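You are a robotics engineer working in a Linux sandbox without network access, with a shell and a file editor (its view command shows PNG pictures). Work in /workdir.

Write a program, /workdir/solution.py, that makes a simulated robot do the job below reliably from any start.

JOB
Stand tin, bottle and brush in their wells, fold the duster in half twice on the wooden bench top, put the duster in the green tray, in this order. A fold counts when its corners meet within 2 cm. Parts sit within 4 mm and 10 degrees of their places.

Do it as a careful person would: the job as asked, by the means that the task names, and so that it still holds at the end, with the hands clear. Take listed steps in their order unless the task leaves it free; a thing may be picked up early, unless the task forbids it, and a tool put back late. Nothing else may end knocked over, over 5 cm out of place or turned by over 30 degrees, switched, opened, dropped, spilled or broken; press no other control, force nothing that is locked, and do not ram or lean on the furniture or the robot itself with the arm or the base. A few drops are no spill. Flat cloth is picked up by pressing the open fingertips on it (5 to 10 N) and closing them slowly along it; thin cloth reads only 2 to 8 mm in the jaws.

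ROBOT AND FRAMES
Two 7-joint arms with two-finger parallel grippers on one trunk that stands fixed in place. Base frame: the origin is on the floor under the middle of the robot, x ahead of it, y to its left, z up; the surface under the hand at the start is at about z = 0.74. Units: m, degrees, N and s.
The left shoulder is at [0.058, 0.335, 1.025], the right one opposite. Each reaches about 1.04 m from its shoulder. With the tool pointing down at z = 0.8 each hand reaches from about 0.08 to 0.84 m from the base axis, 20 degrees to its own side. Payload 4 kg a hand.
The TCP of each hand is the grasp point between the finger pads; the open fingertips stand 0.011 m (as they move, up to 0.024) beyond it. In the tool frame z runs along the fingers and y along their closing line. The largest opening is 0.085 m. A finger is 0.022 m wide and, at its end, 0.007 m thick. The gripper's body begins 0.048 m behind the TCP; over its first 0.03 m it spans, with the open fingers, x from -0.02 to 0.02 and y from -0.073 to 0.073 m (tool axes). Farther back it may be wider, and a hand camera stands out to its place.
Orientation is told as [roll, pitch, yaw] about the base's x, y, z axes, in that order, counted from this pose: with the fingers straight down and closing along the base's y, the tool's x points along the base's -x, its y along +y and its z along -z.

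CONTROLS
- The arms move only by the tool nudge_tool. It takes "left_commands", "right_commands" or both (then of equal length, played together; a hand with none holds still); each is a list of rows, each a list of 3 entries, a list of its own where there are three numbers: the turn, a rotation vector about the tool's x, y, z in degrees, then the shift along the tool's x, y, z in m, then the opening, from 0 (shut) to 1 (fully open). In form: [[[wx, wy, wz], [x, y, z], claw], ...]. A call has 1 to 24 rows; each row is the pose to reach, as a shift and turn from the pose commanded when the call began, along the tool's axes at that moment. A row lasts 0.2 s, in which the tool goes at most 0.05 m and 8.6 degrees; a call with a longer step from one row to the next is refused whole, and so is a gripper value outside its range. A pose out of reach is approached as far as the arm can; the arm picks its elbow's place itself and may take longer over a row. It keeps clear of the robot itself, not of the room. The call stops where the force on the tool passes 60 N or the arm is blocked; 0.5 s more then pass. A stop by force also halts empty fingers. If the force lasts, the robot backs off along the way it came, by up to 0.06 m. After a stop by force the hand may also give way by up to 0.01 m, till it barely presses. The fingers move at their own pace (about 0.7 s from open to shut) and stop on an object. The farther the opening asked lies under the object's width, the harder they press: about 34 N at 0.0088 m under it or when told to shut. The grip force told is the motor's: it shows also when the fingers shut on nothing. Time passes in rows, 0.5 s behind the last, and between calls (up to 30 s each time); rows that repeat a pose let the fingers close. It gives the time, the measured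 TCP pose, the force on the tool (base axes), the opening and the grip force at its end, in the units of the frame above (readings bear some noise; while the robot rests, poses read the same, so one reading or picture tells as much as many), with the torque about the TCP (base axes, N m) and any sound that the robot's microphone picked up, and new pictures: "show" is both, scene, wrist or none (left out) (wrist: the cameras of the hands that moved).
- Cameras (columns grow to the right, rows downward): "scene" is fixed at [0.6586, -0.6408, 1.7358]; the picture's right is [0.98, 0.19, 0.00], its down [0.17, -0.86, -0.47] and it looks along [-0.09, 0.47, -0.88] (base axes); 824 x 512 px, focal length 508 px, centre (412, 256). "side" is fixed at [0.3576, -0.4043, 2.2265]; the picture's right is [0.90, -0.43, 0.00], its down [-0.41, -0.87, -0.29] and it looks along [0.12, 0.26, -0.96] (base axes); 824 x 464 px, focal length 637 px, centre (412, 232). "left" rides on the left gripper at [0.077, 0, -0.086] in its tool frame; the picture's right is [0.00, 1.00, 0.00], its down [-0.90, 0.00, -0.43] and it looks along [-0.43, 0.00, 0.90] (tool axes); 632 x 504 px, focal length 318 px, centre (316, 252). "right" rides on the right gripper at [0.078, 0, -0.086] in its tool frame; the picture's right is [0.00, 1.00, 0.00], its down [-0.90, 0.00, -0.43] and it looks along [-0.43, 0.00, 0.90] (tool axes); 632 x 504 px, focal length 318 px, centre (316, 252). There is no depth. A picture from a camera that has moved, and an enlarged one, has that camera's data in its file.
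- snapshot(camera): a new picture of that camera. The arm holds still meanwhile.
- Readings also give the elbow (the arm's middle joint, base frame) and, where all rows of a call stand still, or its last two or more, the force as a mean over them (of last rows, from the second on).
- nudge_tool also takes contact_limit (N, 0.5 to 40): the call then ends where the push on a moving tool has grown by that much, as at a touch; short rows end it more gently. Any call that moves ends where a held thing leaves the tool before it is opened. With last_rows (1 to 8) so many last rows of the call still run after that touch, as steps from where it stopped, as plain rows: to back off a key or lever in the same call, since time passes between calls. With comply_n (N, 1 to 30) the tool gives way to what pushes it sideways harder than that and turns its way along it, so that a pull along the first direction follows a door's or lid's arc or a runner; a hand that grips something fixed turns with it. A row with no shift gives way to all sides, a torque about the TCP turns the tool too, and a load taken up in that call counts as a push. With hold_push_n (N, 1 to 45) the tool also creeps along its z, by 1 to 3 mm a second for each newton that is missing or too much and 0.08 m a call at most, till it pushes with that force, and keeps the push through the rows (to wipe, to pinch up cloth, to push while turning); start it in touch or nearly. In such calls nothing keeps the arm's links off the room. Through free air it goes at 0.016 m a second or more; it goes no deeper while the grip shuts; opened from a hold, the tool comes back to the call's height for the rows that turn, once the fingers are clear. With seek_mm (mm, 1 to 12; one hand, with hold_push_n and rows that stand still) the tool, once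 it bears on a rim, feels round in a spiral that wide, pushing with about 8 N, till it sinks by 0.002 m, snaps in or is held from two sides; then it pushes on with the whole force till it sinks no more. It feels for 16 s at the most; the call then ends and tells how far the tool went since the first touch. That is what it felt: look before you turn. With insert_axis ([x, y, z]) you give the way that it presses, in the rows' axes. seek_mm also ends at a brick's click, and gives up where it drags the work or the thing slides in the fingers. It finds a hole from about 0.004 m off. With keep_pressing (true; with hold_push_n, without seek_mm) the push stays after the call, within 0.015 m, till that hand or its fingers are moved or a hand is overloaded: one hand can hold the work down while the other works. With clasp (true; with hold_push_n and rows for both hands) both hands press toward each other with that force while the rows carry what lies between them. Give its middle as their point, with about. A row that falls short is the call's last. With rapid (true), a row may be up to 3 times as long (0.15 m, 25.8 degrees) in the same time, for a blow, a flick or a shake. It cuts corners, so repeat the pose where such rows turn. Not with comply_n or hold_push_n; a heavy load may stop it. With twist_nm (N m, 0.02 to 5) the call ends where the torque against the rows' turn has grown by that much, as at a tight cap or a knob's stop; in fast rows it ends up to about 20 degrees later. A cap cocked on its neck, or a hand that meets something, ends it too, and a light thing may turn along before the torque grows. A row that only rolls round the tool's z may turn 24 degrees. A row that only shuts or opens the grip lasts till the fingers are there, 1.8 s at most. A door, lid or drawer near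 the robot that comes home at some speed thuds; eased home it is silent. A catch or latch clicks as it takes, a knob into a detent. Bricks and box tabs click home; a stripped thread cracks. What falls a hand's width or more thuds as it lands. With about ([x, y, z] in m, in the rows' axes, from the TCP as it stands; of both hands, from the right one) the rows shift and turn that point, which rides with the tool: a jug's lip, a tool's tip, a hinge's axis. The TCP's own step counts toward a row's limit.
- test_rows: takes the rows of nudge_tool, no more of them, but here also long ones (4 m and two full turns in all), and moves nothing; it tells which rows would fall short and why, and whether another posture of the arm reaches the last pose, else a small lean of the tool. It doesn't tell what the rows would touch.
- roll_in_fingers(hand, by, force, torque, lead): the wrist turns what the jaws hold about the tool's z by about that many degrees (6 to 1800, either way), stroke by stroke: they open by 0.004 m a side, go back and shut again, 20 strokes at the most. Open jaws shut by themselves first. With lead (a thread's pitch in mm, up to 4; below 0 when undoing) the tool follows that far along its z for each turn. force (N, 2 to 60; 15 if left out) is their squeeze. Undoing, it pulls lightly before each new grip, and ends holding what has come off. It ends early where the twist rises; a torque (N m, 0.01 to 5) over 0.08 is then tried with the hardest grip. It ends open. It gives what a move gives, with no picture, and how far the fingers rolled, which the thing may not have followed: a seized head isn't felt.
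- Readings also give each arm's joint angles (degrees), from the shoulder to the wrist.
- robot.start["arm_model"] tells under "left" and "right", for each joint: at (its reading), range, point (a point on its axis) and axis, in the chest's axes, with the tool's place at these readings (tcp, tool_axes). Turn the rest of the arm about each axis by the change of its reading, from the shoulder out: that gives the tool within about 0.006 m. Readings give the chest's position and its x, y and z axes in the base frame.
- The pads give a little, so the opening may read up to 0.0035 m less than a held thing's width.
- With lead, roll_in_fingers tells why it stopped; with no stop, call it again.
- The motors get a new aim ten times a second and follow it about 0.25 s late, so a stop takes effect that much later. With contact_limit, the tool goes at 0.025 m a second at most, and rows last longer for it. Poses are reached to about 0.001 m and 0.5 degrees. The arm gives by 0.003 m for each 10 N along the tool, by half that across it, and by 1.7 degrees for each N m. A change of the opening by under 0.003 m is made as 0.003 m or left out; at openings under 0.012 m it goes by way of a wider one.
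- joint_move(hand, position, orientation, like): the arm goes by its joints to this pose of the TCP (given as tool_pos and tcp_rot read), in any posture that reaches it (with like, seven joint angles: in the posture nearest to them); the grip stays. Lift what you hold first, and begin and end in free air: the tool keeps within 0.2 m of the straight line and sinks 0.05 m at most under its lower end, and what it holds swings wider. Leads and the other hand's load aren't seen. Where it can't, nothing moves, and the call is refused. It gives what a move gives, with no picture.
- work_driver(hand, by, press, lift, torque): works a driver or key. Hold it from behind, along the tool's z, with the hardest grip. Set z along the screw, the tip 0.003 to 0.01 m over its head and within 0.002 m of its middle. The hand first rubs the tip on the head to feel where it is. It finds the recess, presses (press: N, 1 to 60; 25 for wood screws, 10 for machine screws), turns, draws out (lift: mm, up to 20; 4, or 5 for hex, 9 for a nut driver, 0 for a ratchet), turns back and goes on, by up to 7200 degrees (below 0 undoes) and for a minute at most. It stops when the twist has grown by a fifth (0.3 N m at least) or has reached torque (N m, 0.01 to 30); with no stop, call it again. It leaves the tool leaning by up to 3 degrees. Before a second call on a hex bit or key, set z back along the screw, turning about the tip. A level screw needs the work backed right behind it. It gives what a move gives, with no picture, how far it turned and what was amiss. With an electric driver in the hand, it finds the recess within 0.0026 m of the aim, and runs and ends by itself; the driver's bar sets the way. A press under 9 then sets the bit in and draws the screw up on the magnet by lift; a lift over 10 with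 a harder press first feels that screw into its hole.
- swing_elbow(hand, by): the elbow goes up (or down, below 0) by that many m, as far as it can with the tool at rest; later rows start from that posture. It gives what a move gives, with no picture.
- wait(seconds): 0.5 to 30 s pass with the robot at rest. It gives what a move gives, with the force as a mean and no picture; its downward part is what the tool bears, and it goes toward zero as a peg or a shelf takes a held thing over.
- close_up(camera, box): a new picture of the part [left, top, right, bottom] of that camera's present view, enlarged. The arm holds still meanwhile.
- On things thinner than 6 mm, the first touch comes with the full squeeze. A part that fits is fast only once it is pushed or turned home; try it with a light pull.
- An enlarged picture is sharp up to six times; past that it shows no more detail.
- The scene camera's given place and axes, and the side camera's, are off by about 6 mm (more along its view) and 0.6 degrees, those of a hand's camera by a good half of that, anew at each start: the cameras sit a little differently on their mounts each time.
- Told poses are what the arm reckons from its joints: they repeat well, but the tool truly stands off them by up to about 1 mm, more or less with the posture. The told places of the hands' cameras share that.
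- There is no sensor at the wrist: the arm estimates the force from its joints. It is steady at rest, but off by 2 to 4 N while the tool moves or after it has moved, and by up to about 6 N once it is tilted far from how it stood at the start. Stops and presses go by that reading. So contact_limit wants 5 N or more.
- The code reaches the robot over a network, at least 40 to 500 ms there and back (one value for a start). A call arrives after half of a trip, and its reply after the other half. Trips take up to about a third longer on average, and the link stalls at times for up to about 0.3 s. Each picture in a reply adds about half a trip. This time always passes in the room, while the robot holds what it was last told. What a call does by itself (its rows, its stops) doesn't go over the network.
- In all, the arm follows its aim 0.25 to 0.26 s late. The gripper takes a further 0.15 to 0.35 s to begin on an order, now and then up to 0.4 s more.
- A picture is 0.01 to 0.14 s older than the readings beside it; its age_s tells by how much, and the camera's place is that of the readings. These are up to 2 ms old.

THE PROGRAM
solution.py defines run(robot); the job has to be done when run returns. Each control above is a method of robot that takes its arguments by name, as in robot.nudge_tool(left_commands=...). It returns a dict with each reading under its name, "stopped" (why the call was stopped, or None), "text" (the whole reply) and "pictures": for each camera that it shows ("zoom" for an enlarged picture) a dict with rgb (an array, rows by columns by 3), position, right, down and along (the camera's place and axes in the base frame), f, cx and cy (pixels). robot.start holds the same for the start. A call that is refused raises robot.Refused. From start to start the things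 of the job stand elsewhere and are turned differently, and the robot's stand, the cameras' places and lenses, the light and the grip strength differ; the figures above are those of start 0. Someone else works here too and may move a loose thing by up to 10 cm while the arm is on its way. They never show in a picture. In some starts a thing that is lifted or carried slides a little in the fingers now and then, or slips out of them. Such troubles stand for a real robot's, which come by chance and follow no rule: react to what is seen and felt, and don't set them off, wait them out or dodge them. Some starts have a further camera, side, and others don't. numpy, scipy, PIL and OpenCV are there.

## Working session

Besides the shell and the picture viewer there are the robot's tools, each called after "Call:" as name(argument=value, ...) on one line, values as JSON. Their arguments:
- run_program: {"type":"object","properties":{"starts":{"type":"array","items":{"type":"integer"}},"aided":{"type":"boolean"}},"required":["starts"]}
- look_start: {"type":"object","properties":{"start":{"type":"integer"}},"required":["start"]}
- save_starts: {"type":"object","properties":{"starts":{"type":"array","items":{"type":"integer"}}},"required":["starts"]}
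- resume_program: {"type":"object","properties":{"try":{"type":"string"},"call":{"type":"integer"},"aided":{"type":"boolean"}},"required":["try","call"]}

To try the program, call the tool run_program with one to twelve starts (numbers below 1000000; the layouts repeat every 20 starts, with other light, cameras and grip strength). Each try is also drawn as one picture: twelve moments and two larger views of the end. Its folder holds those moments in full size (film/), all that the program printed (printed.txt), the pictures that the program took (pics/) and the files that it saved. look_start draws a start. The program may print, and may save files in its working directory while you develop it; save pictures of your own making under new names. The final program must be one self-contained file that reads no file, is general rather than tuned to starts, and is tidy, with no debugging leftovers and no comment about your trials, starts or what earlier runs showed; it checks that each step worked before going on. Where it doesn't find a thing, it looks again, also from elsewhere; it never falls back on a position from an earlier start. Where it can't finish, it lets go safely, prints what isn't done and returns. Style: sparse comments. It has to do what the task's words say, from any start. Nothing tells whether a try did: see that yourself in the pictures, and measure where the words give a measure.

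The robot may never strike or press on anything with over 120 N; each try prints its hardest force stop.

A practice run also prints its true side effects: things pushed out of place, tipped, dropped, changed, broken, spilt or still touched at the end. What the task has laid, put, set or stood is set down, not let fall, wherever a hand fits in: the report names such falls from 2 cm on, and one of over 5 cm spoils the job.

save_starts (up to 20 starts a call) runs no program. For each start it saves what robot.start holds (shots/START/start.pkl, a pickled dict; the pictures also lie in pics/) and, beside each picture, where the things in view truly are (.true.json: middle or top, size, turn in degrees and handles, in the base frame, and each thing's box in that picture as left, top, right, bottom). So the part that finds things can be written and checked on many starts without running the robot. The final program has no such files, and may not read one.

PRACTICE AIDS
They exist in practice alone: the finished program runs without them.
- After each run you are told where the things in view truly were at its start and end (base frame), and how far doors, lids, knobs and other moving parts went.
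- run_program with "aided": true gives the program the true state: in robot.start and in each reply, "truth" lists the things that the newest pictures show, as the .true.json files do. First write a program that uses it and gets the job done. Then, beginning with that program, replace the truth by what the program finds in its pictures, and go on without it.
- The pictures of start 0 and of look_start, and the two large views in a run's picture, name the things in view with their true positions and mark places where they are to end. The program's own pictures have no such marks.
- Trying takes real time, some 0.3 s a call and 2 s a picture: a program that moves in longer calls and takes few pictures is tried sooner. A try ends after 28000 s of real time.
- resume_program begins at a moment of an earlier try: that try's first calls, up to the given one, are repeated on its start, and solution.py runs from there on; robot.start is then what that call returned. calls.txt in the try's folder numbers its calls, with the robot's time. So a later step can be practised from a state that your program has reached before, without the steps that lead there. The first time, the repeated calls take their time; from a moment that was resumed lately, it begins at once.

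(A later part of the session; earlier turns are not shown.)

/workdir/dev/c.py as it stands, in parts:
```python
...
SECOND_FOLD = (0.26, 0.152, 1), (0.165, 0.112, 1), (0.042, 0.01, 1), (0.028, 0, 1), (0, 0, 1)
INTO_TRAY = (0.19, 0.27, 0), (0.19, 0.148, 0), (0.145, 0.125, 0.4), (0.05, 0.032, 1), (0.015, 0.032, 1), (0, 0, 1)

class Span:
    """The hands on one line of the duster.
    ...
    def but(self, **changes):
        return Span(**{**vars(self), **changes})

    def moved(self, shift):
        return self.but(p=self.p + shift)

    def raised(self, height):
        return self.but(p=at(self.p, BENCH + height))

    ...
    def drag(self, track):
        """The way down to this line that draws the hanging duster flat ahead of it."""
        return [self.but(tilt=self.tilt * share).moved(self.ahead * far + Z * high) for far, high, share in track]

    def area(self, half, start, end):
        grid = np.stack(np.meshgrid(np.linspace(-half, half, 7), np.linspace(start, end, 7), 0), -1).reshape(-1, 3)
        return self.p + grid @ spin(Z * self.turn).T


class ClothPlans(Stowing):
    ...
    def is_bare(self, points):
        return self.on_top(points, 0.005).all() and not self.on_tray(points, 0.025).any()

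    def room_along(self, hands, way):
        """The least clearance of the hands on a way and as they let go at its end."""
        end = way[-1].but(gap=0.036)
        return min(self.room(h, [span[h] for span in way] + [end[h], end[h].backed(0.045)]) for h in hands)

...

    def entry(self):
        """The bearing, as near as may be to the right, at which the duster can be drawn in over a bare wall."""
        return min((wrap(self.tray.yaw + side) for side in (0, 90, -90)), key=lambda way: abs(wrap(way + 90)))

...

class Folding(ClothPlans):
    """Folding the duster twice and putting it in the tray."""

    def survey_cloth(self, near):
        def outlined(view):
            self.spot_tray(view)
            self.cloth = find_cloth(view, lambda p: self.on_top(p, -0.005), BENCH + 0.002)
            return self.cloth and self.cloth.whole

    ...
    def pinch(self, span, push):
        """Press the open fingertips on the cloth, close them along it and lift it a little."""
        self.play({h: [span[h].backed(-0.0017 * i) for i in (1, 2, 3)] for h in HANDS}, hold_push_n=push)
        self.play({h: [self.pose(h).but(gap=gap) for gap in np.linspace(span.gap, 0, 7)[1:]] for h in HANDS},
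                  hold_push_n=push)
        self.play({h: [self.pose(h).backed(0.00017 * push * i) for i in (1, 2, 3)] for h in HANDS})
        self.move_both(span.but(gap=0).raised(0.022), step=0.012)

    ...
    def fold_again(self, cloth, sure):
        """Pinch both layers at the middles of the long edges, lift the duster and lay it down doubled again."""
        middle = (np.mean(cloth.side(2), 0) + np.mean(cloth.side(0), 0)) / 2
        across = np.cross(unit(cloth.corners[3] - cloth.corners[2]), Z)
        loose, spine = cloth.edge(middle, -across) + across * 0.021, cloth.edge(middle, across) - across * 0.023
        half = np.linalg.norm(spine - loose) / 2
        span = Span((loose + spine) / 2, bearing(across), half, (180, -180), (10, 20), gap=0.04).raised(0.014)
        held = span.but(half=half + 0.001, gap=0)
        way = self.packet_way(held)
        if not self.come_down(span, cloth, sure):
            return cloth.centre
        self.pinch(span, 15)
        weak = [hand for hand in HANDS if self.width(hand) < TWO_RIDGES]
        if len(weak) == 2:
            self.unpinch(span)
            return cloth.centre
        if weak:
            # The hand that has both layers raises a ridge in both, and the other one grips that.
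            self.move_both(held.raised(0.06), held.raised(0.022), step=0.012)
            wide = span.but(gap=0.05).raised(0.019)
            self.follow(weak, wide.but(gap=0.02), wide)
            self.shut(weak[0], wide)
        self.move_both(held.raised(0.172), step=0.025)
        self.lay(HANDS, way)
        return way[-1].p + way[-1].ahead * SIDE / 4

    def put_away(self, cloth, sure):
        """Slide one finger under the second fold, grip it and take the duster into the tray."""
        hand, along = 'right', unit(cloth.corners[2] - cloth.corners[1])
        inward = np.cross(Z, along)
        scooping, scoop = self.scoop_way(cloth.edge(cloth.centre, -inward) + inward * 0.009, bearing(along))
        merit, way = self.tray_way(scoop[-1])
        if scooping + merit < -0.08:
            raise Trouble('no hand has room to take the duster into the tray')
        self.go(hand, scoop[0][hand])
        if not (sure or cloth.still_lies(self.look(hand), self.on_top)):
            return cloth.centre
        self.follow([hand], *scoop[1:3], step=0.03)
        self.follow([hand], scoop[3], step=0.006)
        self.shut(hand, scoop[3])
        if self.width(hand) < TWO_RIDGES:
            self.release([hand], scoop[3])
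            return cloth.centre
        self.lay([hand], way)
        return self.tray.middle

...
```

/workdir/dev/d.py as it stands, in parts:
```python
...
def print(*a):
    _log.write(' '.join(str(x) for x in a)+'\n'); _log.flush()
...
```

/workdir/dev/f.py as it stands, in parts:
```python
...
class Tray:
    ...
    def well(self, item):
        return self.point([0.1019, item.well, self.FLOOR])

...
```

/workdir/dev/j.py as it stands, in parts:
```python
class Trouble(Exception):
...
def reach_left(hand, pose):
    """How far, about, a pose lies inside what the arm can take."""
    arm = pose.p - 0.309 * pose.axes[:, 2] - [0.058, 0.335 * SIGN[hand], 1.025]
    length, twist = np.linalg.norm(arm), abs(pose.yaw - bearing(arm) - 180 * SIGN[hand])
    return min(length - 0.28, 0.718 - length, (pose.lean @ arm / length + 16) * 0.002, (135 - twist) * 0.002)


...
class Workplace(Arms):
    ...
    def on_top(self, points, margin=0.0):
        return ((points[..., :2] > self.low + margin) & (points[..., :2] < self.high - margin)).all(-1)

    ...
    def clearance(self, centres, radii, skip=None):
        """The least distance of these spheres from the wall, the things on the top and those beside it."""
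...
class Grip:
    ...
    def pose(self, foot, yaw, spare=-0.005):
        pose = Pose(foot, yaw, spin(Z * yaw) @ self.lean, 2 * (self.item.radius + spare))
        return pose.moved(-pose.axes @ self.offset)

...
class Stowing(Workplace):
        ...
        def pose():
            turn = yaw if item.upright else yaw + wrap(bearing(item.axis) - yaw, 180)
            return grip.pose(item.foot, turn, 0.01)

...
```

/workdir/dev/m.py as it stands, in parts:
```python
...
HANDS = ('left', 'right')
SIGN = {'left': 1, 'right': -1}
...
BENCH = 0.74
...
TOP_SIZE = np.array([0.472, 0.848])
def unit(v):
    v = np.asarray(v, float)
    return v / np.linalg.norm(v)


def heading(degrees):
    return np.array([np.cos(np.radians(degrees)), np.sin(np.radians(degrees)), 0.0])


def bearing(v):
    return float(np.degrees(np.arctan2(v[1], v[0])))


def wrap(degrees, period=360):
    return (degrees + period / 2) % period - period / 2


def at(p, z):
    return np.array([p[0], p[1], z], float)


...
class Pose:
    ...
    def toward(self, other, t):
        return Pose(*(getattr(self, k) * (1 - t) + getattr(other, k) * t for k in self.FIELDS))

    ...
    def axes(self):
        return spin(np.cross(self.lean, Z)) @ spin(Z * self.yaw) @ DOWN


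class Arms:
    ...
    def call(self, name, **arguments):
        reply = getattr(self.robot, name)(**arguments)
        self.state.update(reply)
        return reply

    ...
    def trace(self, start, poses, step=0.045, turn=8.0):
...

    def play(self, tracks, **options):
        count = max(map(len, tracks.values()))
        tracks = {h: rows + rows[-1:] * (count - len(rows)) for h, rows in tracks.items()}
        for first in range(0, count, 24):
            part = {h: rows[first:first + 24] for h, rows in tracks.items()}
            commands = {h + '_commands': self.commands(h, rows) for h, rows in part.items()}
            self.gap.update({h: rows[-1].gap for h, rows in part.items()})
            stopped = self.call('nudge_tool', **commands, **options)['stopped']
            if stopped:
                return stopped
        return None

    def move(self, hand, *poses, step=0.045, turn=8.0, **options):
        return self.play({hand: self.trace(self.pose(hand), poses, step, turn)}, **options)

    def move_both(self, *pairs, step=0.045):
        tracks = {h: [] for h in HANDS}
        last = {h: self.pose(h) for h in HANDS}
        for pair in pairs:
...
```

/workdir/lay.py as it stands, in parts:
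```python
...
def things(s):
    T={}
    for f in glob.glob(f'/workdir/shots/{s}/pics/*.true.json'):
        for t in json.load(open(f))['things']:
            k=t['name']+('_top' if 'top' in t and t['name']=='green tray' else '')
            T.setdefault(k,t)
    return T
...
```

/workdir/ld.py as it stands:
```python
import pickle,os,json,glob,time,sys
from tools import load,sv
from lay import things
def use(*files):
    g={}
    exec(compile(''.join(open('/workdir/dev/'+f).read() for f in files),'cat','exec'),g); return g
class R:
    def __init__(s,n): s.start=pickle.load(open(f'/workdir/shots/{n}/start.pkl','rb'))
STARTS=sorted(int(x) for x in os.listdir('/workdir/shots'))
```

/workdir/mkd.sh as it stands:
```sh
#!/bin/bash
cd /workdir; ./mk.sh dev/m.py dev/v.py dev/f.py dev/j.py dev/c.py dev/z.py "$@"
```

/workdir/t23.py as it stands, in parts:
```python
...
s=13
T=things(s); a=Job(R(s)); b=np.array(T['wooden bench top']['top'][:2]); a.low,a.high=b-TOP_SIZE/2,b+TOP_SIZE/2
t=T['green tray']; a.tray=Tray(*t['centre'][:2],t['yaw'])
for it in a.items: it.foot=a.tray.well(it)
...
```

```bash
cd /workdir; cp dev/c.py dev/c_direct1.py; python3 - <<'E'
import re
p='dev/c.py'; s=open(p).read()
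a=s.index("    def entry(self):"); b=s.index("class Folding(ClothPlans)")
new='''    def best_way(self, hands, options, least=-np.inf):
        """Of these pairs of cost and way, that with least cost and lack of room: its merit, below zero, and the way."""
        best = (-np.inf, None)
        for cost, way in sorted(options, key=lambda option: option[0]):
            if max(best[0], least) > -cost:
                break
            merit = 3 * min(self.room_along(hands, way) - 0.01, 0) - cost
            best = (merit, way) if merit > best[0] else best
        return best

    def packet_way(self, span):
        """How to lay the twice folded duster so that it lies well for its way into the tray."""
        entries, options = self.entries(), []
        for x, y, turn in product(np.arange(0.34, 0.7, 0.03), np.arange(-0.2, 0.3, 0.04), range(-20, 21, 10)):
            end = span.but(p=[x, y, BENCH + 0.011], turn=turn)
            if self.is_bare(end.area(0.09, -0.06, 0.23)):
                rest = min(cost + 0.03 * np.linalg.norm(last.p - end.p) + 1e-4 * abs(last.turn - turn)
                           for cost, last in entries)
                options.append((rest, end))
        best, best_way = -0.5, None
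        for rest, end in sorted(options, key=lambda option: option[0]):
            ways = [(2e-4 * (50 - sum(tilt)) + 5e-5 * abs(end.turn), end.but(tilt=tilt).drag(SECOND_FOLD))
                    for tilt in ((15, 35), (15, 25), (5, 20))]
            merit, way = self.best_way(HANDS, ways, best + rest + 0.002)
            if merit > best + rest + 0.002:
                scooping, scoop = self.scoop_way(end.p, end.turn)
                merit += scooping + self.tray_way(scoop[-1], entries, best - merit - scooping)[0]
                best, best_way = (merit, way) if merit > best else (best, best_way)
        if best_way is None:
            raise Trouble('the top has no room for the second fold')
        return best_way

    def scoop_way(self, spot, turn):
        """The way on which the right hand's lower finger slides under a fold."""
        span = Span(spot, turn, 0, (0, -180), gap=0.04).raised(0.006)
        return self.best_way(['right'], [(1e-3 * (40 - tilt), span.but(tilt=tilt).drag(SCOOP)) for tilt in (40, 34, 28)])

    def entries(self):
        """For each bare wall of the tray, the cost and the line of leaving the duster after it has crossed that wall."""
        entries = []
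        for side in (0, 90, -90):
            turn, options = wrap(self.tray.yaw + side + 90), []
            for tilt, far in product((32, 24, 16, 8, 0), (0.067, 0.058)):
                end = Span(self.tray.middle - heading(turn + 90) * far + Z * 0.009, turn, 0, (0, -180), tilt=tilt)
                options.append((4e-4 * (32 - tilt) + 0.067 - far, end.drag(INTO_TRAY[-3:])))
            merit, way = self.best_way(['right'], options)
            entries.append((-merit, way[-1]))
        return entries

    def drawn_way(self, span, end, lead, run):
        """The cost and the curve on which the duster trails behind the hand, over the tray's wall and in."""
        guides = [span.p, span.p - span.ahead * lead, end.p + end.ahead * run, end.p + end.ahead * 0.015]
        way, tail, cost = [span.moved(span.ahead * 0.003).raised(0.045)], span.p + span.ahead * 0.1, 0
        for t in np.linspace(0, 1, 17)[1:]:
            point = np.array([(1 - t) ** 3, 3 * t * (1 - t) ** 2, 3 * t * t * (1 - t), t ** 3]) @ guides
            tail = point + unit(at(tail - point, 0)) * 0.1
            lag = wrap(bearing(tail - point) - 90 - end.turn)
            tilt = span.tilt + (end.tilt - span.tilt) * min(2 * t, 1)
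            way.append(span.but(p=point, turn=end.turn + lag * (1 - t ** 4), tilt=tilt).raised(0.045))
            cost += 0.03 * np.linalg.norm(way[-1].p - way[-2].p) + 1e-4 * abs(way[-1].turn - way[-2].turn)
        swept = np.concatenate([s.area(0.08, 0, 0.16) for s in way])
        cost += 3 * max(0.012 - self.clearance(swept, 0), 0) + 0.03 * (1 - self.on_top(swept).mean())
        return cost + 1e-3 * max(abs(lag) - 8, 0), way + [end]

    def hung_way(self, span, end):
        """The cost and the way on which the duster is lifted over the things in their wells."""
        over = span.but(tilt=15)
        return 0.08, [over.moved(span.ahead * 0.08).raised(0.16), over.raised(0.275)] + end.drag(INTO_TRAY)

    def tray_way(self, span, entries, least=-np.inf):
        span, options = span.but(gap=0), []
        for cost, end in entries:
            if -cost > least:
                ways = [self.drawn_way(span, end, *curve) for curve in product((0.02, 0.12, 0.24), (0.15, 0.3, 0.45))]
                options += [(cost + more, way) for more, way in ways + [self.hung_way(span, end)]]
        return self.best_way(['right'], options, least)


'''
s=s[:a]+new+s[b:]
s=s.replace("INTO_TRAY = (0.19, 0.27, 0), (0.19, 0.148, 0), (0.145, 0.125, 0.4), (0.05, 0.032, 1), (0.015, 0.032, 1), (0, 0, 1)",
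"SCOOP = (-0.04, 0.08, 1), (-0.035, 0.03, 1), (-0.028, 0, 1), (0, 0, 1)\nINTO_TRAY = (0.26, 0.27, 0), (0.26, 0.15, 0.5), (0.18, 0.11, 1), (0.1, 0.032, 1), (0.015, 0.032, 1), (0, 0, 1)")
s=s.replace("self.tray_way(scoop[-1])","self.tray_way(scoop[-1], self.entries())").replace("scooping + merit < -0.08","scooping + merit < -0.2")
s=s.replace("        middle = (np.mean(cloth.side(2), 0) + np.mean(cloth.side(0), 0)) / 2\n        across = np.cross(unit(cloth.corners[3] - cloth.corners[2]), Z)\n",
"        along = unit(cloth.corners[3] - cloth.corners[2])\n        middle, across = cloth.corners.mean(0) - along * 0.0023, np.cross(along, Z)\n")
s=s.replace("self.pinch(span, 15)","self.pinch(span, 18)")
open(p,'w').write(s)

p='dev/j.py'; s=open(p).read()
s=s.replace('''    arm = pose.p - 0.309 * pose.axes[:, 2] - [0.058, 0.335 * SIGN[hand], 1.025]
    length, twist = np.linalg.norm(arm), abs(pose.yaw - bearing(arm) - 180 * SIGN[hand])
    return min(length - 0.28, 0.718 - length, (pose.lean @ arm / length + 16) * 0.002, (135 - twist) * 0.002)
''','''    wrist = pose.p - 0.309 * pose.axes[:, 2]
    arm = wrist - [0.058, 0.335 * SIGN[hand], 1.025]
    length, twist = np.linalg.norm(arm), abs(pose.yaw - bearing(arm) - 180 * SIGN[hand])
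    return min(length - 0.28, 0.718 - length, np.hypot(*wrist[:2]) - 0.165,
               (pose.lean @ arm / length + 16) * 0.002, (135 - twist) * 0.002)
''')
open(p,'w').write(s)

p='dev/m.py'; s=open(p).read()
old=s[s.index("    def play(self"):s.index("    def move(self")]
new='''    def play(self, tracks, **options):
        """Run rows for one hand or both, in as many calls as it takes; gives why they were stopped, if they were."""
        count = max(map(len, tracks.values()))
        tracks = {h: rows + rows[-1:] * (count - len(rows)) for h, rows in tracks.items()}
        for first in range(0, count, 22):
            lead = max(len(self.trace(self.pose(h), [rows[first]], 0.048, 8.3)) for h, rows in tracks.items())
            if lead > 3:
                return 'the arm fell short'
            part = {h: [self.pose(h).toward(rows[first], i / lead) for i in range(1, lead)] + rows[first:first + 22]
                    for h, rows in tracks.items()}
            commands = {h + '_commands': self.commands(h, rows) for h, rows in part.items()}
            self.gap.update({h: rows[-1].gap for h, rows in part.items()})
            stopped = self.call('nudge_tool', **commands, **options)['stopped']
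            if stopped:
                return stopped
        return None

'''
s=s.replace(old,new); open(p,'w').write(s)
E
cat > t19.py <<'E'
from ld import *
import numpy as np, cv2, sys
g=use('m.py','v.py','f.py','j.py','c.py'); globals().update(g)
np.set_printoptions(precision=0,suppress=True,linewidth=200)
ims=[]; extra=float(sys.argv[1]) if len(sys.argv)>1 else 0
for s in range(20):
    T=things(s); a=Folding(R(s)); b=np.array(T['wooden bench top']['top'][:2]); a.low,a.high=b-TOP_SIZE/2,b+TOP_SIZE/2
    t=T['green tray']; a.tray=tr=Tray(*t['centre'][:2],t['yaw']+extra)
    for it in a.items: it.foot=a.tray.well(it)
    im=np.full((260,330,3),255,np.uint8); P=lambda p:(int(165-p[1]*300),int(270-p[0]*300))
    cv2.rectangle(im,P(a.low),P(a.high),(100,160,200),-1)
    poly=lambda pts,c,th=-1: cv2.fillPoly(im,[np.int32([P(p) for p in pts])],c) if th<0 else cv2.polylines(im,[np.int32([P(p) for p in pts])],True,c,th)
    poly([tr.point([x*.1425,y*.1005,0]) for x,y in ((1,1),(1,-1),(-1,-1),(-1,1))],(60,140,60))
    for it in a.items: cv2.circle(im,P(tr.well(it)),int(it.radius*300),(0,0,200),-1)
    span=Span([0.5,0,0.9],0,0.058,(180,-180),(10,20)); t0=time.time()
    print(s,round(tr.yaw),end=' ')
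    try:
        way=a.packet_way(span); e=way[-1]; dt=time.time()-t0
        m,sc=a.scoop_way(e.p,e.turn); m2,w=a.tray_way(sc[-1],a.entries()); f=w[-1]
        print('at',e.p[:2]*1000,e.turn,e.tilt,'room %.0f'%(1000*a.room_along(HANDS,way)),'| scoop',sc[-1].tilt[1],'|','hung' if len(w)==8 else 'drawn',round(wrap(f.turn-90)),f.tilt[1],'far %.0f'%(1000*np.linalg.norm((f.p-a.tray.middle)[:2])),'room %.0f'%(1000*a.room_along(['right'],w)),'m %.3f'%m2,'%.1fs'%dt)
        for sp in w[::3]+w[-1:]: poly(sp.area(0.08,0,0.16)[[0,6,48,42]],(200,100,30),1)
        cv2.polylines(im,[np.int32([P(x.p) for x in w])],False,(0,0,0),2)
    except Exception as x: print('ERR',repr(x))
    cv2.putText(im,str(s),(4,250),0,0.5,(0,0,0),1); ims.append(im)
cv2.imwrite('v/m.png',np.vstack([np.hstack(ims[i:i+4]) for i in range(0,20,4)]))
E
timeout 560 python3 t19.py 2>&1 | cut -c1-200
```

```text
0 2 at [550.  80.] -10 [15. 35.] room 11 | scoop 40.0 | drawn -88 32.0 far 67 room 23 m -0.015 1.1s
1 -12 at [430. -40.] -10 [ 5. 20.] room 15 | scoop 40.0 | drawn -102 32.0 far 67 room 28 m -0.011 0.7s
2 175 at [460. -40.] 0 [ 5. 20.] room 26 | scoop 40.0 | drawn -95 32.0 far 67 room 22 m -0.011 0.6s
3 -12 at [550.  80.] -10 [15. 35.] room 11 | scoop 40.0 | drawn -102 32.0 far 67 room 36 m -0.014 1.1s
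4 -13 at [520.  40.] -20 [15. 35.] room 11 | scoop 40.0 | drawn -103 32.0 far 67 room 40 m -0.014 1.1s
5 -87 at [460. 200.] 0 [15. 35.] room 10 | scoop 40.0 | drawn -87 0.0 far 58 room 10 m -0.038 7.5s
6 81 at [430.   0.] 0 [ 5. 20.] room 26 | scoop 40.0 | drawn -9 8.0 far 67 room 31 m -0.041 3.5s
7 28 at [400.   0.] 0 [ 5. 20.] room 10 | scoop 40.0 | drawn -62 24.0 far 67 room 14 m -0.015 0.9s
8 33 at [340.  40.] 0 [ 5. 20.] room 15 | scoop 40.0 | drawn -57 16.0 far 67 room 27 m -0.021 1.8s
9 17 at [460. -80.] 20 [ 5. 20.] room 20 | scoop 40.0 | drawn -73 16.0 far 67 room 28 m -0.021 1.3s
10 -115 at [400.  80.] -20 [15. 35.] room 11 | scoop 40.0 | drawn -25 16.0 far 67 room 15 m -0.032 4.4s
11 -25 at [580. 160.] 0 [15. 35.] room 10 | scoop 40.0 | drawn -115 32.0 far 67 room 34 m -0.018 2.7s
12 -11 at [520.  40.] -20 [15. 35.] room 11 | scoop 40.0 | drawn -101 32.0 far 67 room 46 m -0.013 0.8s
13 78 at [460.  40.] -20 [15. 35.] room 11 | scoop 40.0 | drawn -12 8.0 far 67 room 39 m -0.048 6.2s
14 3 at [460. -40.] 0 [ 5. 20.] room 26 | scoop 40.0 | drawn -87 24.0 far 67 room 25 m -0.014 1.2s
15 16 at [370.  40.] 10 [ 5. 20.] room 17 | scoop 40.0 | drawn -74 24.0 far 67 room 26 m -0.014 1.1s
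16 -7 at [490.   0.] -20 [15. 35.] room 11 | scoop 40.0 | drawn -97 32.0 far 67 room 10 m -0.017 2.3s
17 -21 at [520.  40.] -20 [15. 35.] room 11 | scoop 40.0 | drawn -111 32.0 far 67 room 39 m -0.014 0.6s
18 150 at [550.  80.] -10 [15. 35.] room 11 | scoop 40.0 | drawn -120 32.0 far 67 room 28 m -0.031 4.5s
19 8 at [490. -40.] 10 [ 5. 20.] room 27 | scoop 40.0 | drawn -82 24.0 far 67 room 25 m -0.014 0.6s
```

View /workdir/v/m.png

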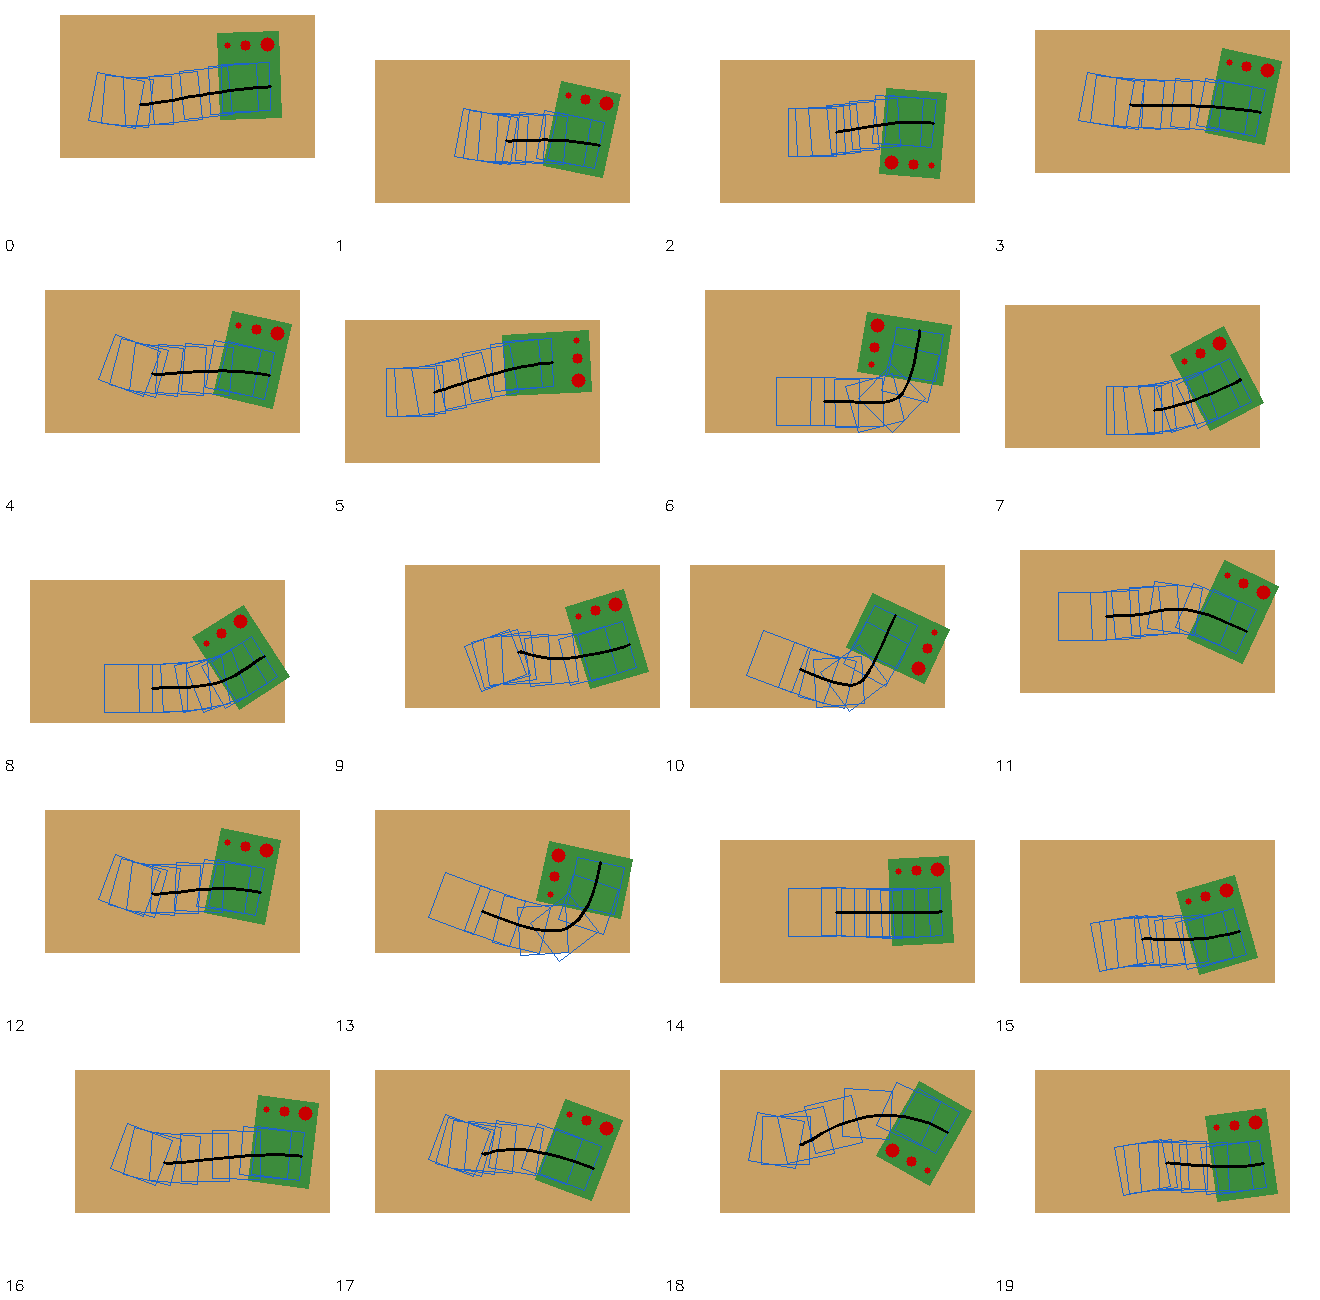

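```bash
cd /workdir && ls && cat mkd.sh && wc -l dev/*.py && cat dev/c.py
```

```text
__pycache__
bundle.pkl
dev
ds.py
dump.py
lay.py
ld.py
lg.sh
mk.sh
mkd.sh
mkres.py
mont.py
mounts.pkl
pad0.pkl
pics
pl.sh
rep.sh
rl.sh
rr.sh
runs
shots
show.sh
solution.py
start0
t1.py
t10.py
t11.py
t12.py
t13.py
t14.py
t15.py
t16.py
t17.py
t18.py
t19.py
t2.py
t20.py
t21.py
t22.py
t23.py
t24.py
t3.py
t4.py
t5.py
t6.py
t7.py
t8.py
t9.py
tools.py
v
#!/bin/bash
cd /workdir; ./mk.sh dev/m.py dev/v.py dev/f.py dev/j.py dev/c.py dev/z.py "$@"
   113 dev/base.py
   284 dev/c.py
   183 dev/c_corner.py
   249 dev/c_direct0.py
   287 dev/c_direct1.py
   185 dev/c_old.py
   162 dev/c_tent0.py
   145 dev/c_tent1.py
   178 dev/c_tent2.py
   242 dev/c_tent3.py
   252 dev/c_tent4.py
    65 dev/d.py
    25 dev/e1.py
    38 dev/e10.py
    39 dev/e11.py
    28 dev/e12.py
    30 dev/e13.py
    35 dev/e14.py
    19 dev/e2.py
    41 dev/e3.py
    39 dev/e4.py
    40 dev/e5.py
    27 dev/e6.py
    23 dev/e7.py
    17 dev/e8.py
    26 dev/e9.py
   267 dev/f.py
   423 dev/j.py
   404 dev/j_old.py
   150 dev/m.py
     8 dev/r1.py
     8 dev/r2.py
    22 dev/r3.py
     9 dev/r4.py
     8 dev/r5.py
    15 dev/res.py
   121 dev/v.py
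   119 dev/x.py
    21 dev/x1.py
    35 dev/z.py
  4382 total


# Ways down to a line: distance ahead of it, height over it, share of the final tilt.
FIRST_FOLD = (0.21, 0.163, 0), (0.17, 0.118, 0.3), (0.042, 0.01, 1), (0.028, 0, 1), (0, 0, 1)
SECOND_FOLD = (0.26, 0.152, 1), (0.165, 0.112, 1), (0.042, 0.01, 1), (0.028, 0, 1), (0, 0, 1)
SCOOP = (-0.04, 0.08, 1), (-0.035, 0.03, 1), (-0.028, 0, 1), (0, 0, 1)
INTO_TRAY = (0.26, 0.27, 0), (0.26, 0.15, 0.5), (0.18, 0.11, 1), (0.1, 0.032, 1), (0.015, 0.032, 1), (0, 0, 1)


class Span:
    """The hands on one line of the duster.

    p is the middle between their fingertips and turn the line's bearing from the right hand to the left one. Each
    hand leans toward the other by its splay, and ahead by its tilt; a tilted hand keeps its lower finger on the line.
    """

    def __init__(self, p, turn, half, yaws, splay=(0, 0), tilt=(0, 0), gap=0.0):
        self.p, self.turn, self.half, self.yaws = np.array(p, float), turn, half, yaws
        self.splay, self.tilt, self.gap = splay, np.array(tilt) * np.ones(2), gap

    def but(self, **changes):
        return Span(**{**vars(self), **changes})

    def moved(self, shift):
        return self.but(p=self.p + shift)

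    def raised(self, height):
        return self.but(p=at(self.p, BENCH + height))

    @property
    def ahead(self):
        return heading(self.turn + 90)

    def __getitem__(self, hand):
        index, outward = HANDS.index(hand), heading(self.turn) * SIGN[hand]
        pose = Pose(self.p + outward * self.half, self.turn + self.yaws[index],
                    self.ahead * self.tilt[index] - outward * self.splay[index], self.gap)
        closing = pose.axes[:, 1] * np.sign(pose.axes[:, 1] @ self.ahead)
        return pose.backed(reach(self.gap)).moved(closing * self.gap / 2 * min(self.tilt[index] / 20, 1))

    def drag(self, track):
        """The way down to this line that draws the hanging duster flat ahead of it."""
        return [self.but(tilt=self.tilt * share).moved(self.ahead * far + Z * high) for far, high, share in track]

    def area(self, half, start, end):
        grid = np.stack(np.meshgrid(np.linspace(-half, half, 7), np.linspace(start, end, 7), 0), -1).reshape(-1, 3)
        return self.p + grid @ spin(Z * self.turn).T


class ClothPlans(Stowing):
    """Choosing where the duster is laid and how it gets into the tray."""

    def is_bare(self, points):
        return self.on_top(points, 0.005).all() and not self.on_tray(points, 0.025).any()

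    def room_along(self, hands, way):
        """The least clearance of the hands on a way and as they let go at its end."""
        end = way[-1].but(gap=0.036)
        return min(self.room(h, [span[h] for span in way] + [end[h], end[h].backed(0.045)]) for h in hands)

    def strip_way(self, span):
        x = np.clip(0.55, self.low[0] + 0.22, self.high[0] - 0.17)
        ends = (span.but(p=[x, y, BENCH + 0.006], turn=90, tilt=12) for y in np.arange(-0.2, 0.3, 0.01))
        return max(ends, key=lambda end: self.is_bare(end.area(0.165, 0, 0.2)) - abs(end.p[1] - 0.04)).drag(FIRST_FOLD)

    def best_way(self, hands, options, least=-np.inf):
        """Of these pairs of cost and way, that with least cost and lack of room: its merit, below zero, and the way."""
        best = (-np.inf, None)
        for cost, way in sorted(options, key=lambda option: option[0]):
            if max(best[0], least) > -cost:
                break
            merit = 3 * min(self.room_along(hands, way) - 0.01, 0) - cost
            best = (merit, way) if merit > best[0] else best
        return best

    def packet_way(self, span):
        """How to lay the twice folded duster so that it lies well for its way into the tray."""
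        entries, options = self.entries(), []
        for x, y, turn in product(np.arange(0.34, 0.7, 0.03), np.arange(-0.2, 0.3, 0.04), range(-20, 21, 10)):
            end = span.but(p=[x, y, BENCH + 0.011], turn=turn)
            if self.is_bare(end.area(0.09, -0.06, 0.23)):
                rest = min(cost + 0.03 * np.linalg.norm(last.p - end.p) + 1e-4 * abs(last.turn - turn)
                           for cost, last in entries)
                options.append((rest, end))
        best, best_way = -0.5, None
        for rest, end in sorted(options, key=lambda option: option[0]):
            ways = [(2e-4 * (50 - sum(tilt)) + 5e-5 * abs(end.turn), end.but(tilt=tilt).drag(SECOND_FOLD))
                    for tilt in ((15, 35), (15, 25), (5, 20))]
            merit, way = self.best_way(HANDS, ways, best + rest + 0.002)
            if merit > best + rest + 0.002:
                scooping, scoop = self.scoop_way(end.p, end.turn)
                merit += scooping + self.tray_way(scoop[-1], entries, best - merit - scooping)[0]
                best, best_way = (merit, way) if merit > best else (best, best_way)
        if best_way is None:
            raise Trouble('the top has no room for the second fold')
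        return best_way

    def scoop_way(self, spot, turn):
        """The way on which the right hand's lower finger slides under a fold."""
        span = Span(spot, turn, 0, (0, -180), gap=0.04).raised(0.006)
        return self.best_way(['right'], [(1e-3 * (40 - tilt), span.but(tilt=tilt).drag(SCOOP)) for tilt in (40, 34, 28)])

    def entries(self):
        """For each bare wall of the tray, the cost and the line of leaving the duster after it has crossed that wall."""
        entries = []
        for side in (0, 90, -90):
            turn, options = wrap(self.tray.yaw + side + 90), []
            for tilt, far in product((32, 24, 16, 8, 0), (0.067, 0.058)):
                end = Span(self.tray.middle - heading(turn + 90) * far + Z * 0.009, turn, 0, (0, -180), tilt=tilt)
                options.append((4e-4 * (32 - tilt) + 0.067 - far, end.drag(INTO_TRAY[-3:])))
            merit, way = self.best_way(['right'], options)
            entries.append((-merit, way[-1]))
        return entries

    def drawn_way(self, span, end, lead, run):
        """The cost and the curve on which the duster trails behind the hand, over the tray's wall and in."""
        guides = [span.p, span.p - span.ahead * lead, end.p + end.ahead * run, end.p + end.ahead * 0.015]
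        way, tail, cost = [span.moved(span.ahead * 0.003).raised(0.045)], span.p + span.ahead * 0.1, 0
        for t in np.linspace(0, 1, 17)[1:]:
            point = np.array([(1 - t) ** 3, 3 * t * (1 - t) ** 2, 3 * t * t * (1 - t), t ** 3]) @ guides
            tail = point + unit(at(tail - point, 0)) * 0.1
            lag = wrap(bearing(tail - point) - 90 - end.turn)
            tilt = span.tilt + (end.tilt - span.tilt) * min(2 * t, 1)
            way.append(span.but(p=point, turn=end.turn + lag * (1 - t ** 4), tilt=tilt).raised(0.045))
            cost += 0.03 * np.linalg.norm(way[-1].p - way[-2].p) + 1e-4 * abs(way[-1].turn - way[-2].turn)
        swept = np.concatenate([s.area(0.08, 0, 0.16) for s in way])
        cost += 3 * max(0.012 - self.clearance(swept, 0), 0) + 0.03 * (1 - self.on_top(swept).mean())
        return cost + 1e-3 * max(abs(lag) - 8, 0), way + [end]

    def hung_way(self, span, end):
        """The cost and the way on which the duster is lifted over the things in their wells."""
        over = span.but(tilt=15)
        return 0.08, [over.moved(span.ahead * 0.08).raised(0.16), over.raised(0.275)] + end.drag(INTO_TRAY)

    def tray_way(self, span, entries, least=-np.inf):
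        span, options = span.but(gap=0), []
        for cost, end in entries:
            if -cost > least:
                ways = [self.drawn_way(span, end, *curve) for curve in product((0.02, 0.12, 0.24), (0.15, 0.3, 0.45))]
                options += [(cost + more, way) for more, way in ways + [self.hung_way(span, end)]]
        return self.best_way(['right'], options, least)


class Folding(ClothPlans):
    """Folding the duster twice and putting it in the tray."""

    def survey_cloth(self, near):
        def outlined(view):
            self.spot_tray(view)
            self.cloth = find_cloth(view, lambda p: self.on_top(p, -0.005), BENCH + 0.002)
            return self.cloth and self.cloth.whole

        def found(view):
            return outlined(view) or self.cloth and (view := self.overlook(self.cloth.centre, 0.4)) and outlined(view)

        if not self.search(near, found):
            raise Trouble('the duster is nowhere to be seen')
        return self.cloth

    def follow(self, hands, *spans, step=0.02):
        if len(hands) == 2:
            return self.move_both(*spans, step=step)
        return self.move(hands[0], *(span[hands[0]] for span in spans), step=step)

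    def come_down(self, span, cloth, sure):
        """Bring both hands just over the duster; tells whether it still lies as it was seen."""
        for hand in sorted(HANDS, key=self.is_parked):
            self.play({hand: self.way(hand, span.raised(0.12)[hand])})
        self.move_both(span.raised(0.05))
        if not (sure or all(cloth.still_lies(self.look(hand), self.on_top) for hand in HANDS)):
            return False
        self.move_both(span)
        return True

    def pinch(self, span, push):
        """Press the open fingertips on the cloth, close them along it and lift it a little."""
        self.play({h: [span[h].backed(-0.0017 * i) for i in (1, 2, 3)] for h in HANDS}, hold_push_n=push)
        self.play({h: [self.pose(h).but(gap=gap) for gap in np.linspace(span.gap, 0, 7)[1:]] for h in HANDS},
                  hold_push_n=push)
        self.play({h: [self.pose(h).backed(0.00017 * push * i) for i in (1, 2, 3)] for h in HANDS})
        self.move_both(span.but(gap=0).raised(0.022), step=0.012)

    def unpinch(self, span):
        """Smooth a pinched ridge out again."""
        shut = span.but(gap=0).raised(0.007)
        self.move_both(shut, step=0.012)
        self.play({h: [shut[h].backed(-0.0017 * i) for i in (1, 2, 3)] for h in HANDS}, hold_push_n=6)
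        self.play({h: [self.pose(h).but(gap=gap) for gap in np.linspace(0.013, span.gap + 0.003, 4)] for h in HANDS},
                  hold_push_n=6)
        self.move_both(span.raised(0.03))

    def shut(self, hand, span):
        self.play({hand: [span.but(gap=span.gap * share / 6)[hand] for share in (5, 4, 3, 2, 1, 0, 0)]})

    def lay(self, hands, way):
        self.follow(hands, way[0], step=0.025)
        self.follow(hands, *way[1:])
        self.release(hands, way[-1])

    def release(self, hands, span):
        span = span.but(gap=0.036)
        self.follow(hands, span.but(gap=0.013), span.but(gap=0.026), span)
        away = {h: span[h].backed(0.045) for h in hands}
        self.play({h: self.trace(self.pose(h), [pose], 0.015) + self.trace(pose, [pose.moved(Z * 0.05)])
                   for h, pose in away.items()})

    def fold_once(self, cloth, sure):
        """Pinch the middles of two opposite edges, lift the duster by that line and lay it down doubled."""
        left, right = np.mean(cloth.side(3), 0), np.mean(cloth.side(1), 0)
        half = np.linalg.norm(left - right) / 2 - 0.02
        span = Span((left + right) / 2, bearing(left - right), half, (-4, -184), gap=0.04).raised(0.0075)
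        if not self.come_down(span, cloth, sure):
            return cloth.centre
        self.pinch(span, 7.5)
        if min(map(self.width, HANDS)) < ONE_RIDGE:
            self.unpinch(span)
            return cloth.centre
        span = span.but(half=SIDE / 2 - 0.02, gap=0, yaws=(0, -180))
        self.move_both(span.raised(0.172), step=0.025)
        way = self.strip_way(span)
        self.lay(HANDS, way)
        return way[-1].p + way[-1].ahead * SIDE / 4

    def fold_again(self, cloth, sure):
        """Pinch both layers at the middles of the long edges, lift the duster and lay it down doubled again."""
        along = unit(cloth.corners[3] - cloth.corners[2])
        middle, across = cloth.corners.mean(0) - along * 0.0023, np.cross(along, Z)
        loose, spine = cloth.edge(middle, -across) + across * 0.021, cloth.edge(middle, across) - across * 0.023
        half = np.linalg.norm(spine - loose) / 2
        span = Span((loose + spine) / 2, bearing(across), half, (180, -180), (10, 20), gap=0.04).raised(0.014)
        held = span.but(half=half + 0.001, gap=0)
        way = self.packet_way(held)
        if not self.come_down(span, cloth, sure):
            return cloth.centre
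        self.pinch(span, 18)
        weak = [hand for hand in HANDS if self.width(hand) < TWO_RIDGES]
        if len(weak) == 2:
            self.unpinch(span)
            return cloth.centre
        if weak:
            # The hand that has both layers raises a ridge in both, and the other one grips that.
            self.move_both(held.raised(0.06), held.raised(0.022), step=0.012)
            wide = span.but(gap=0.05).raised(0.019)
            self.follow(weak, wide.but(gap=0.02), wide)
            self.shut(weak[0], wide)
        self.move_both(held.raised(0.172), step=0.025)
        self.lay(HANDS, way)
        return way[-1].p + way[-1].ahead * SIDE / 4

    def put_away(self, cloth, sure):
        """Slide one finger under the second fold, grip it and take the duster into the tray."""
        hand, along = 'right', unit(cloth.corners[2] - cloth.corners[1])
        inward = np.cross(Z, along)
        scooping, scoop = self.scoop_way(cloth.edge(cloth.centre, -inward) + inward * 0.009, bearing(along))
        merit, way = self.tray_way(scoop[-1], self.entries())
        if scooping + merit < -0.2:
            raise Trouble('no hand has room to take the duster into the tray')
        self.go(hand, scoop[0][hand])
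        if not (sure or cloth.still_lies(self.look(hand), self.on_top)):
            return cloth.centre
        self.follow([hand], *scoop[1:3], step=0.03)
        self.follow([hand], scoop[3], step=0.006)
        self.shut(hand, scoop[3])
        if self.width(hand) < TWO_RIDGES:
            self.release([hand], scoop[3])
            return cloth.centre
        self.lay([hand], way)
        return self.tray.middle

    def in_tray(self, cloth):
        local = self.tray.local(cloth.outline) - self.tray.local(self.tray.middle)
        return abs(local[:, :2]).max() < 0.107

    def duster(self):
        spot, before = self.cloth.centre if self.cloth else None, None
        for _ in range(10):
            cloth = self.survey_cloth(spot)
            if cloth.folds is None:
                raise Trouble('the duster does not lie neatly')
            if cloth.folds == 2 and self.in_tray(cloth):
                return
            sure = before is not None and abs(cloth.corners - before.corners).max() < 0.006
            spot, before = (self.fold_once, self.fold_again, self.put_away)[cloth.folds](cloth, sure), cloth
        raise Trouble('the duster could not be gripped')
```

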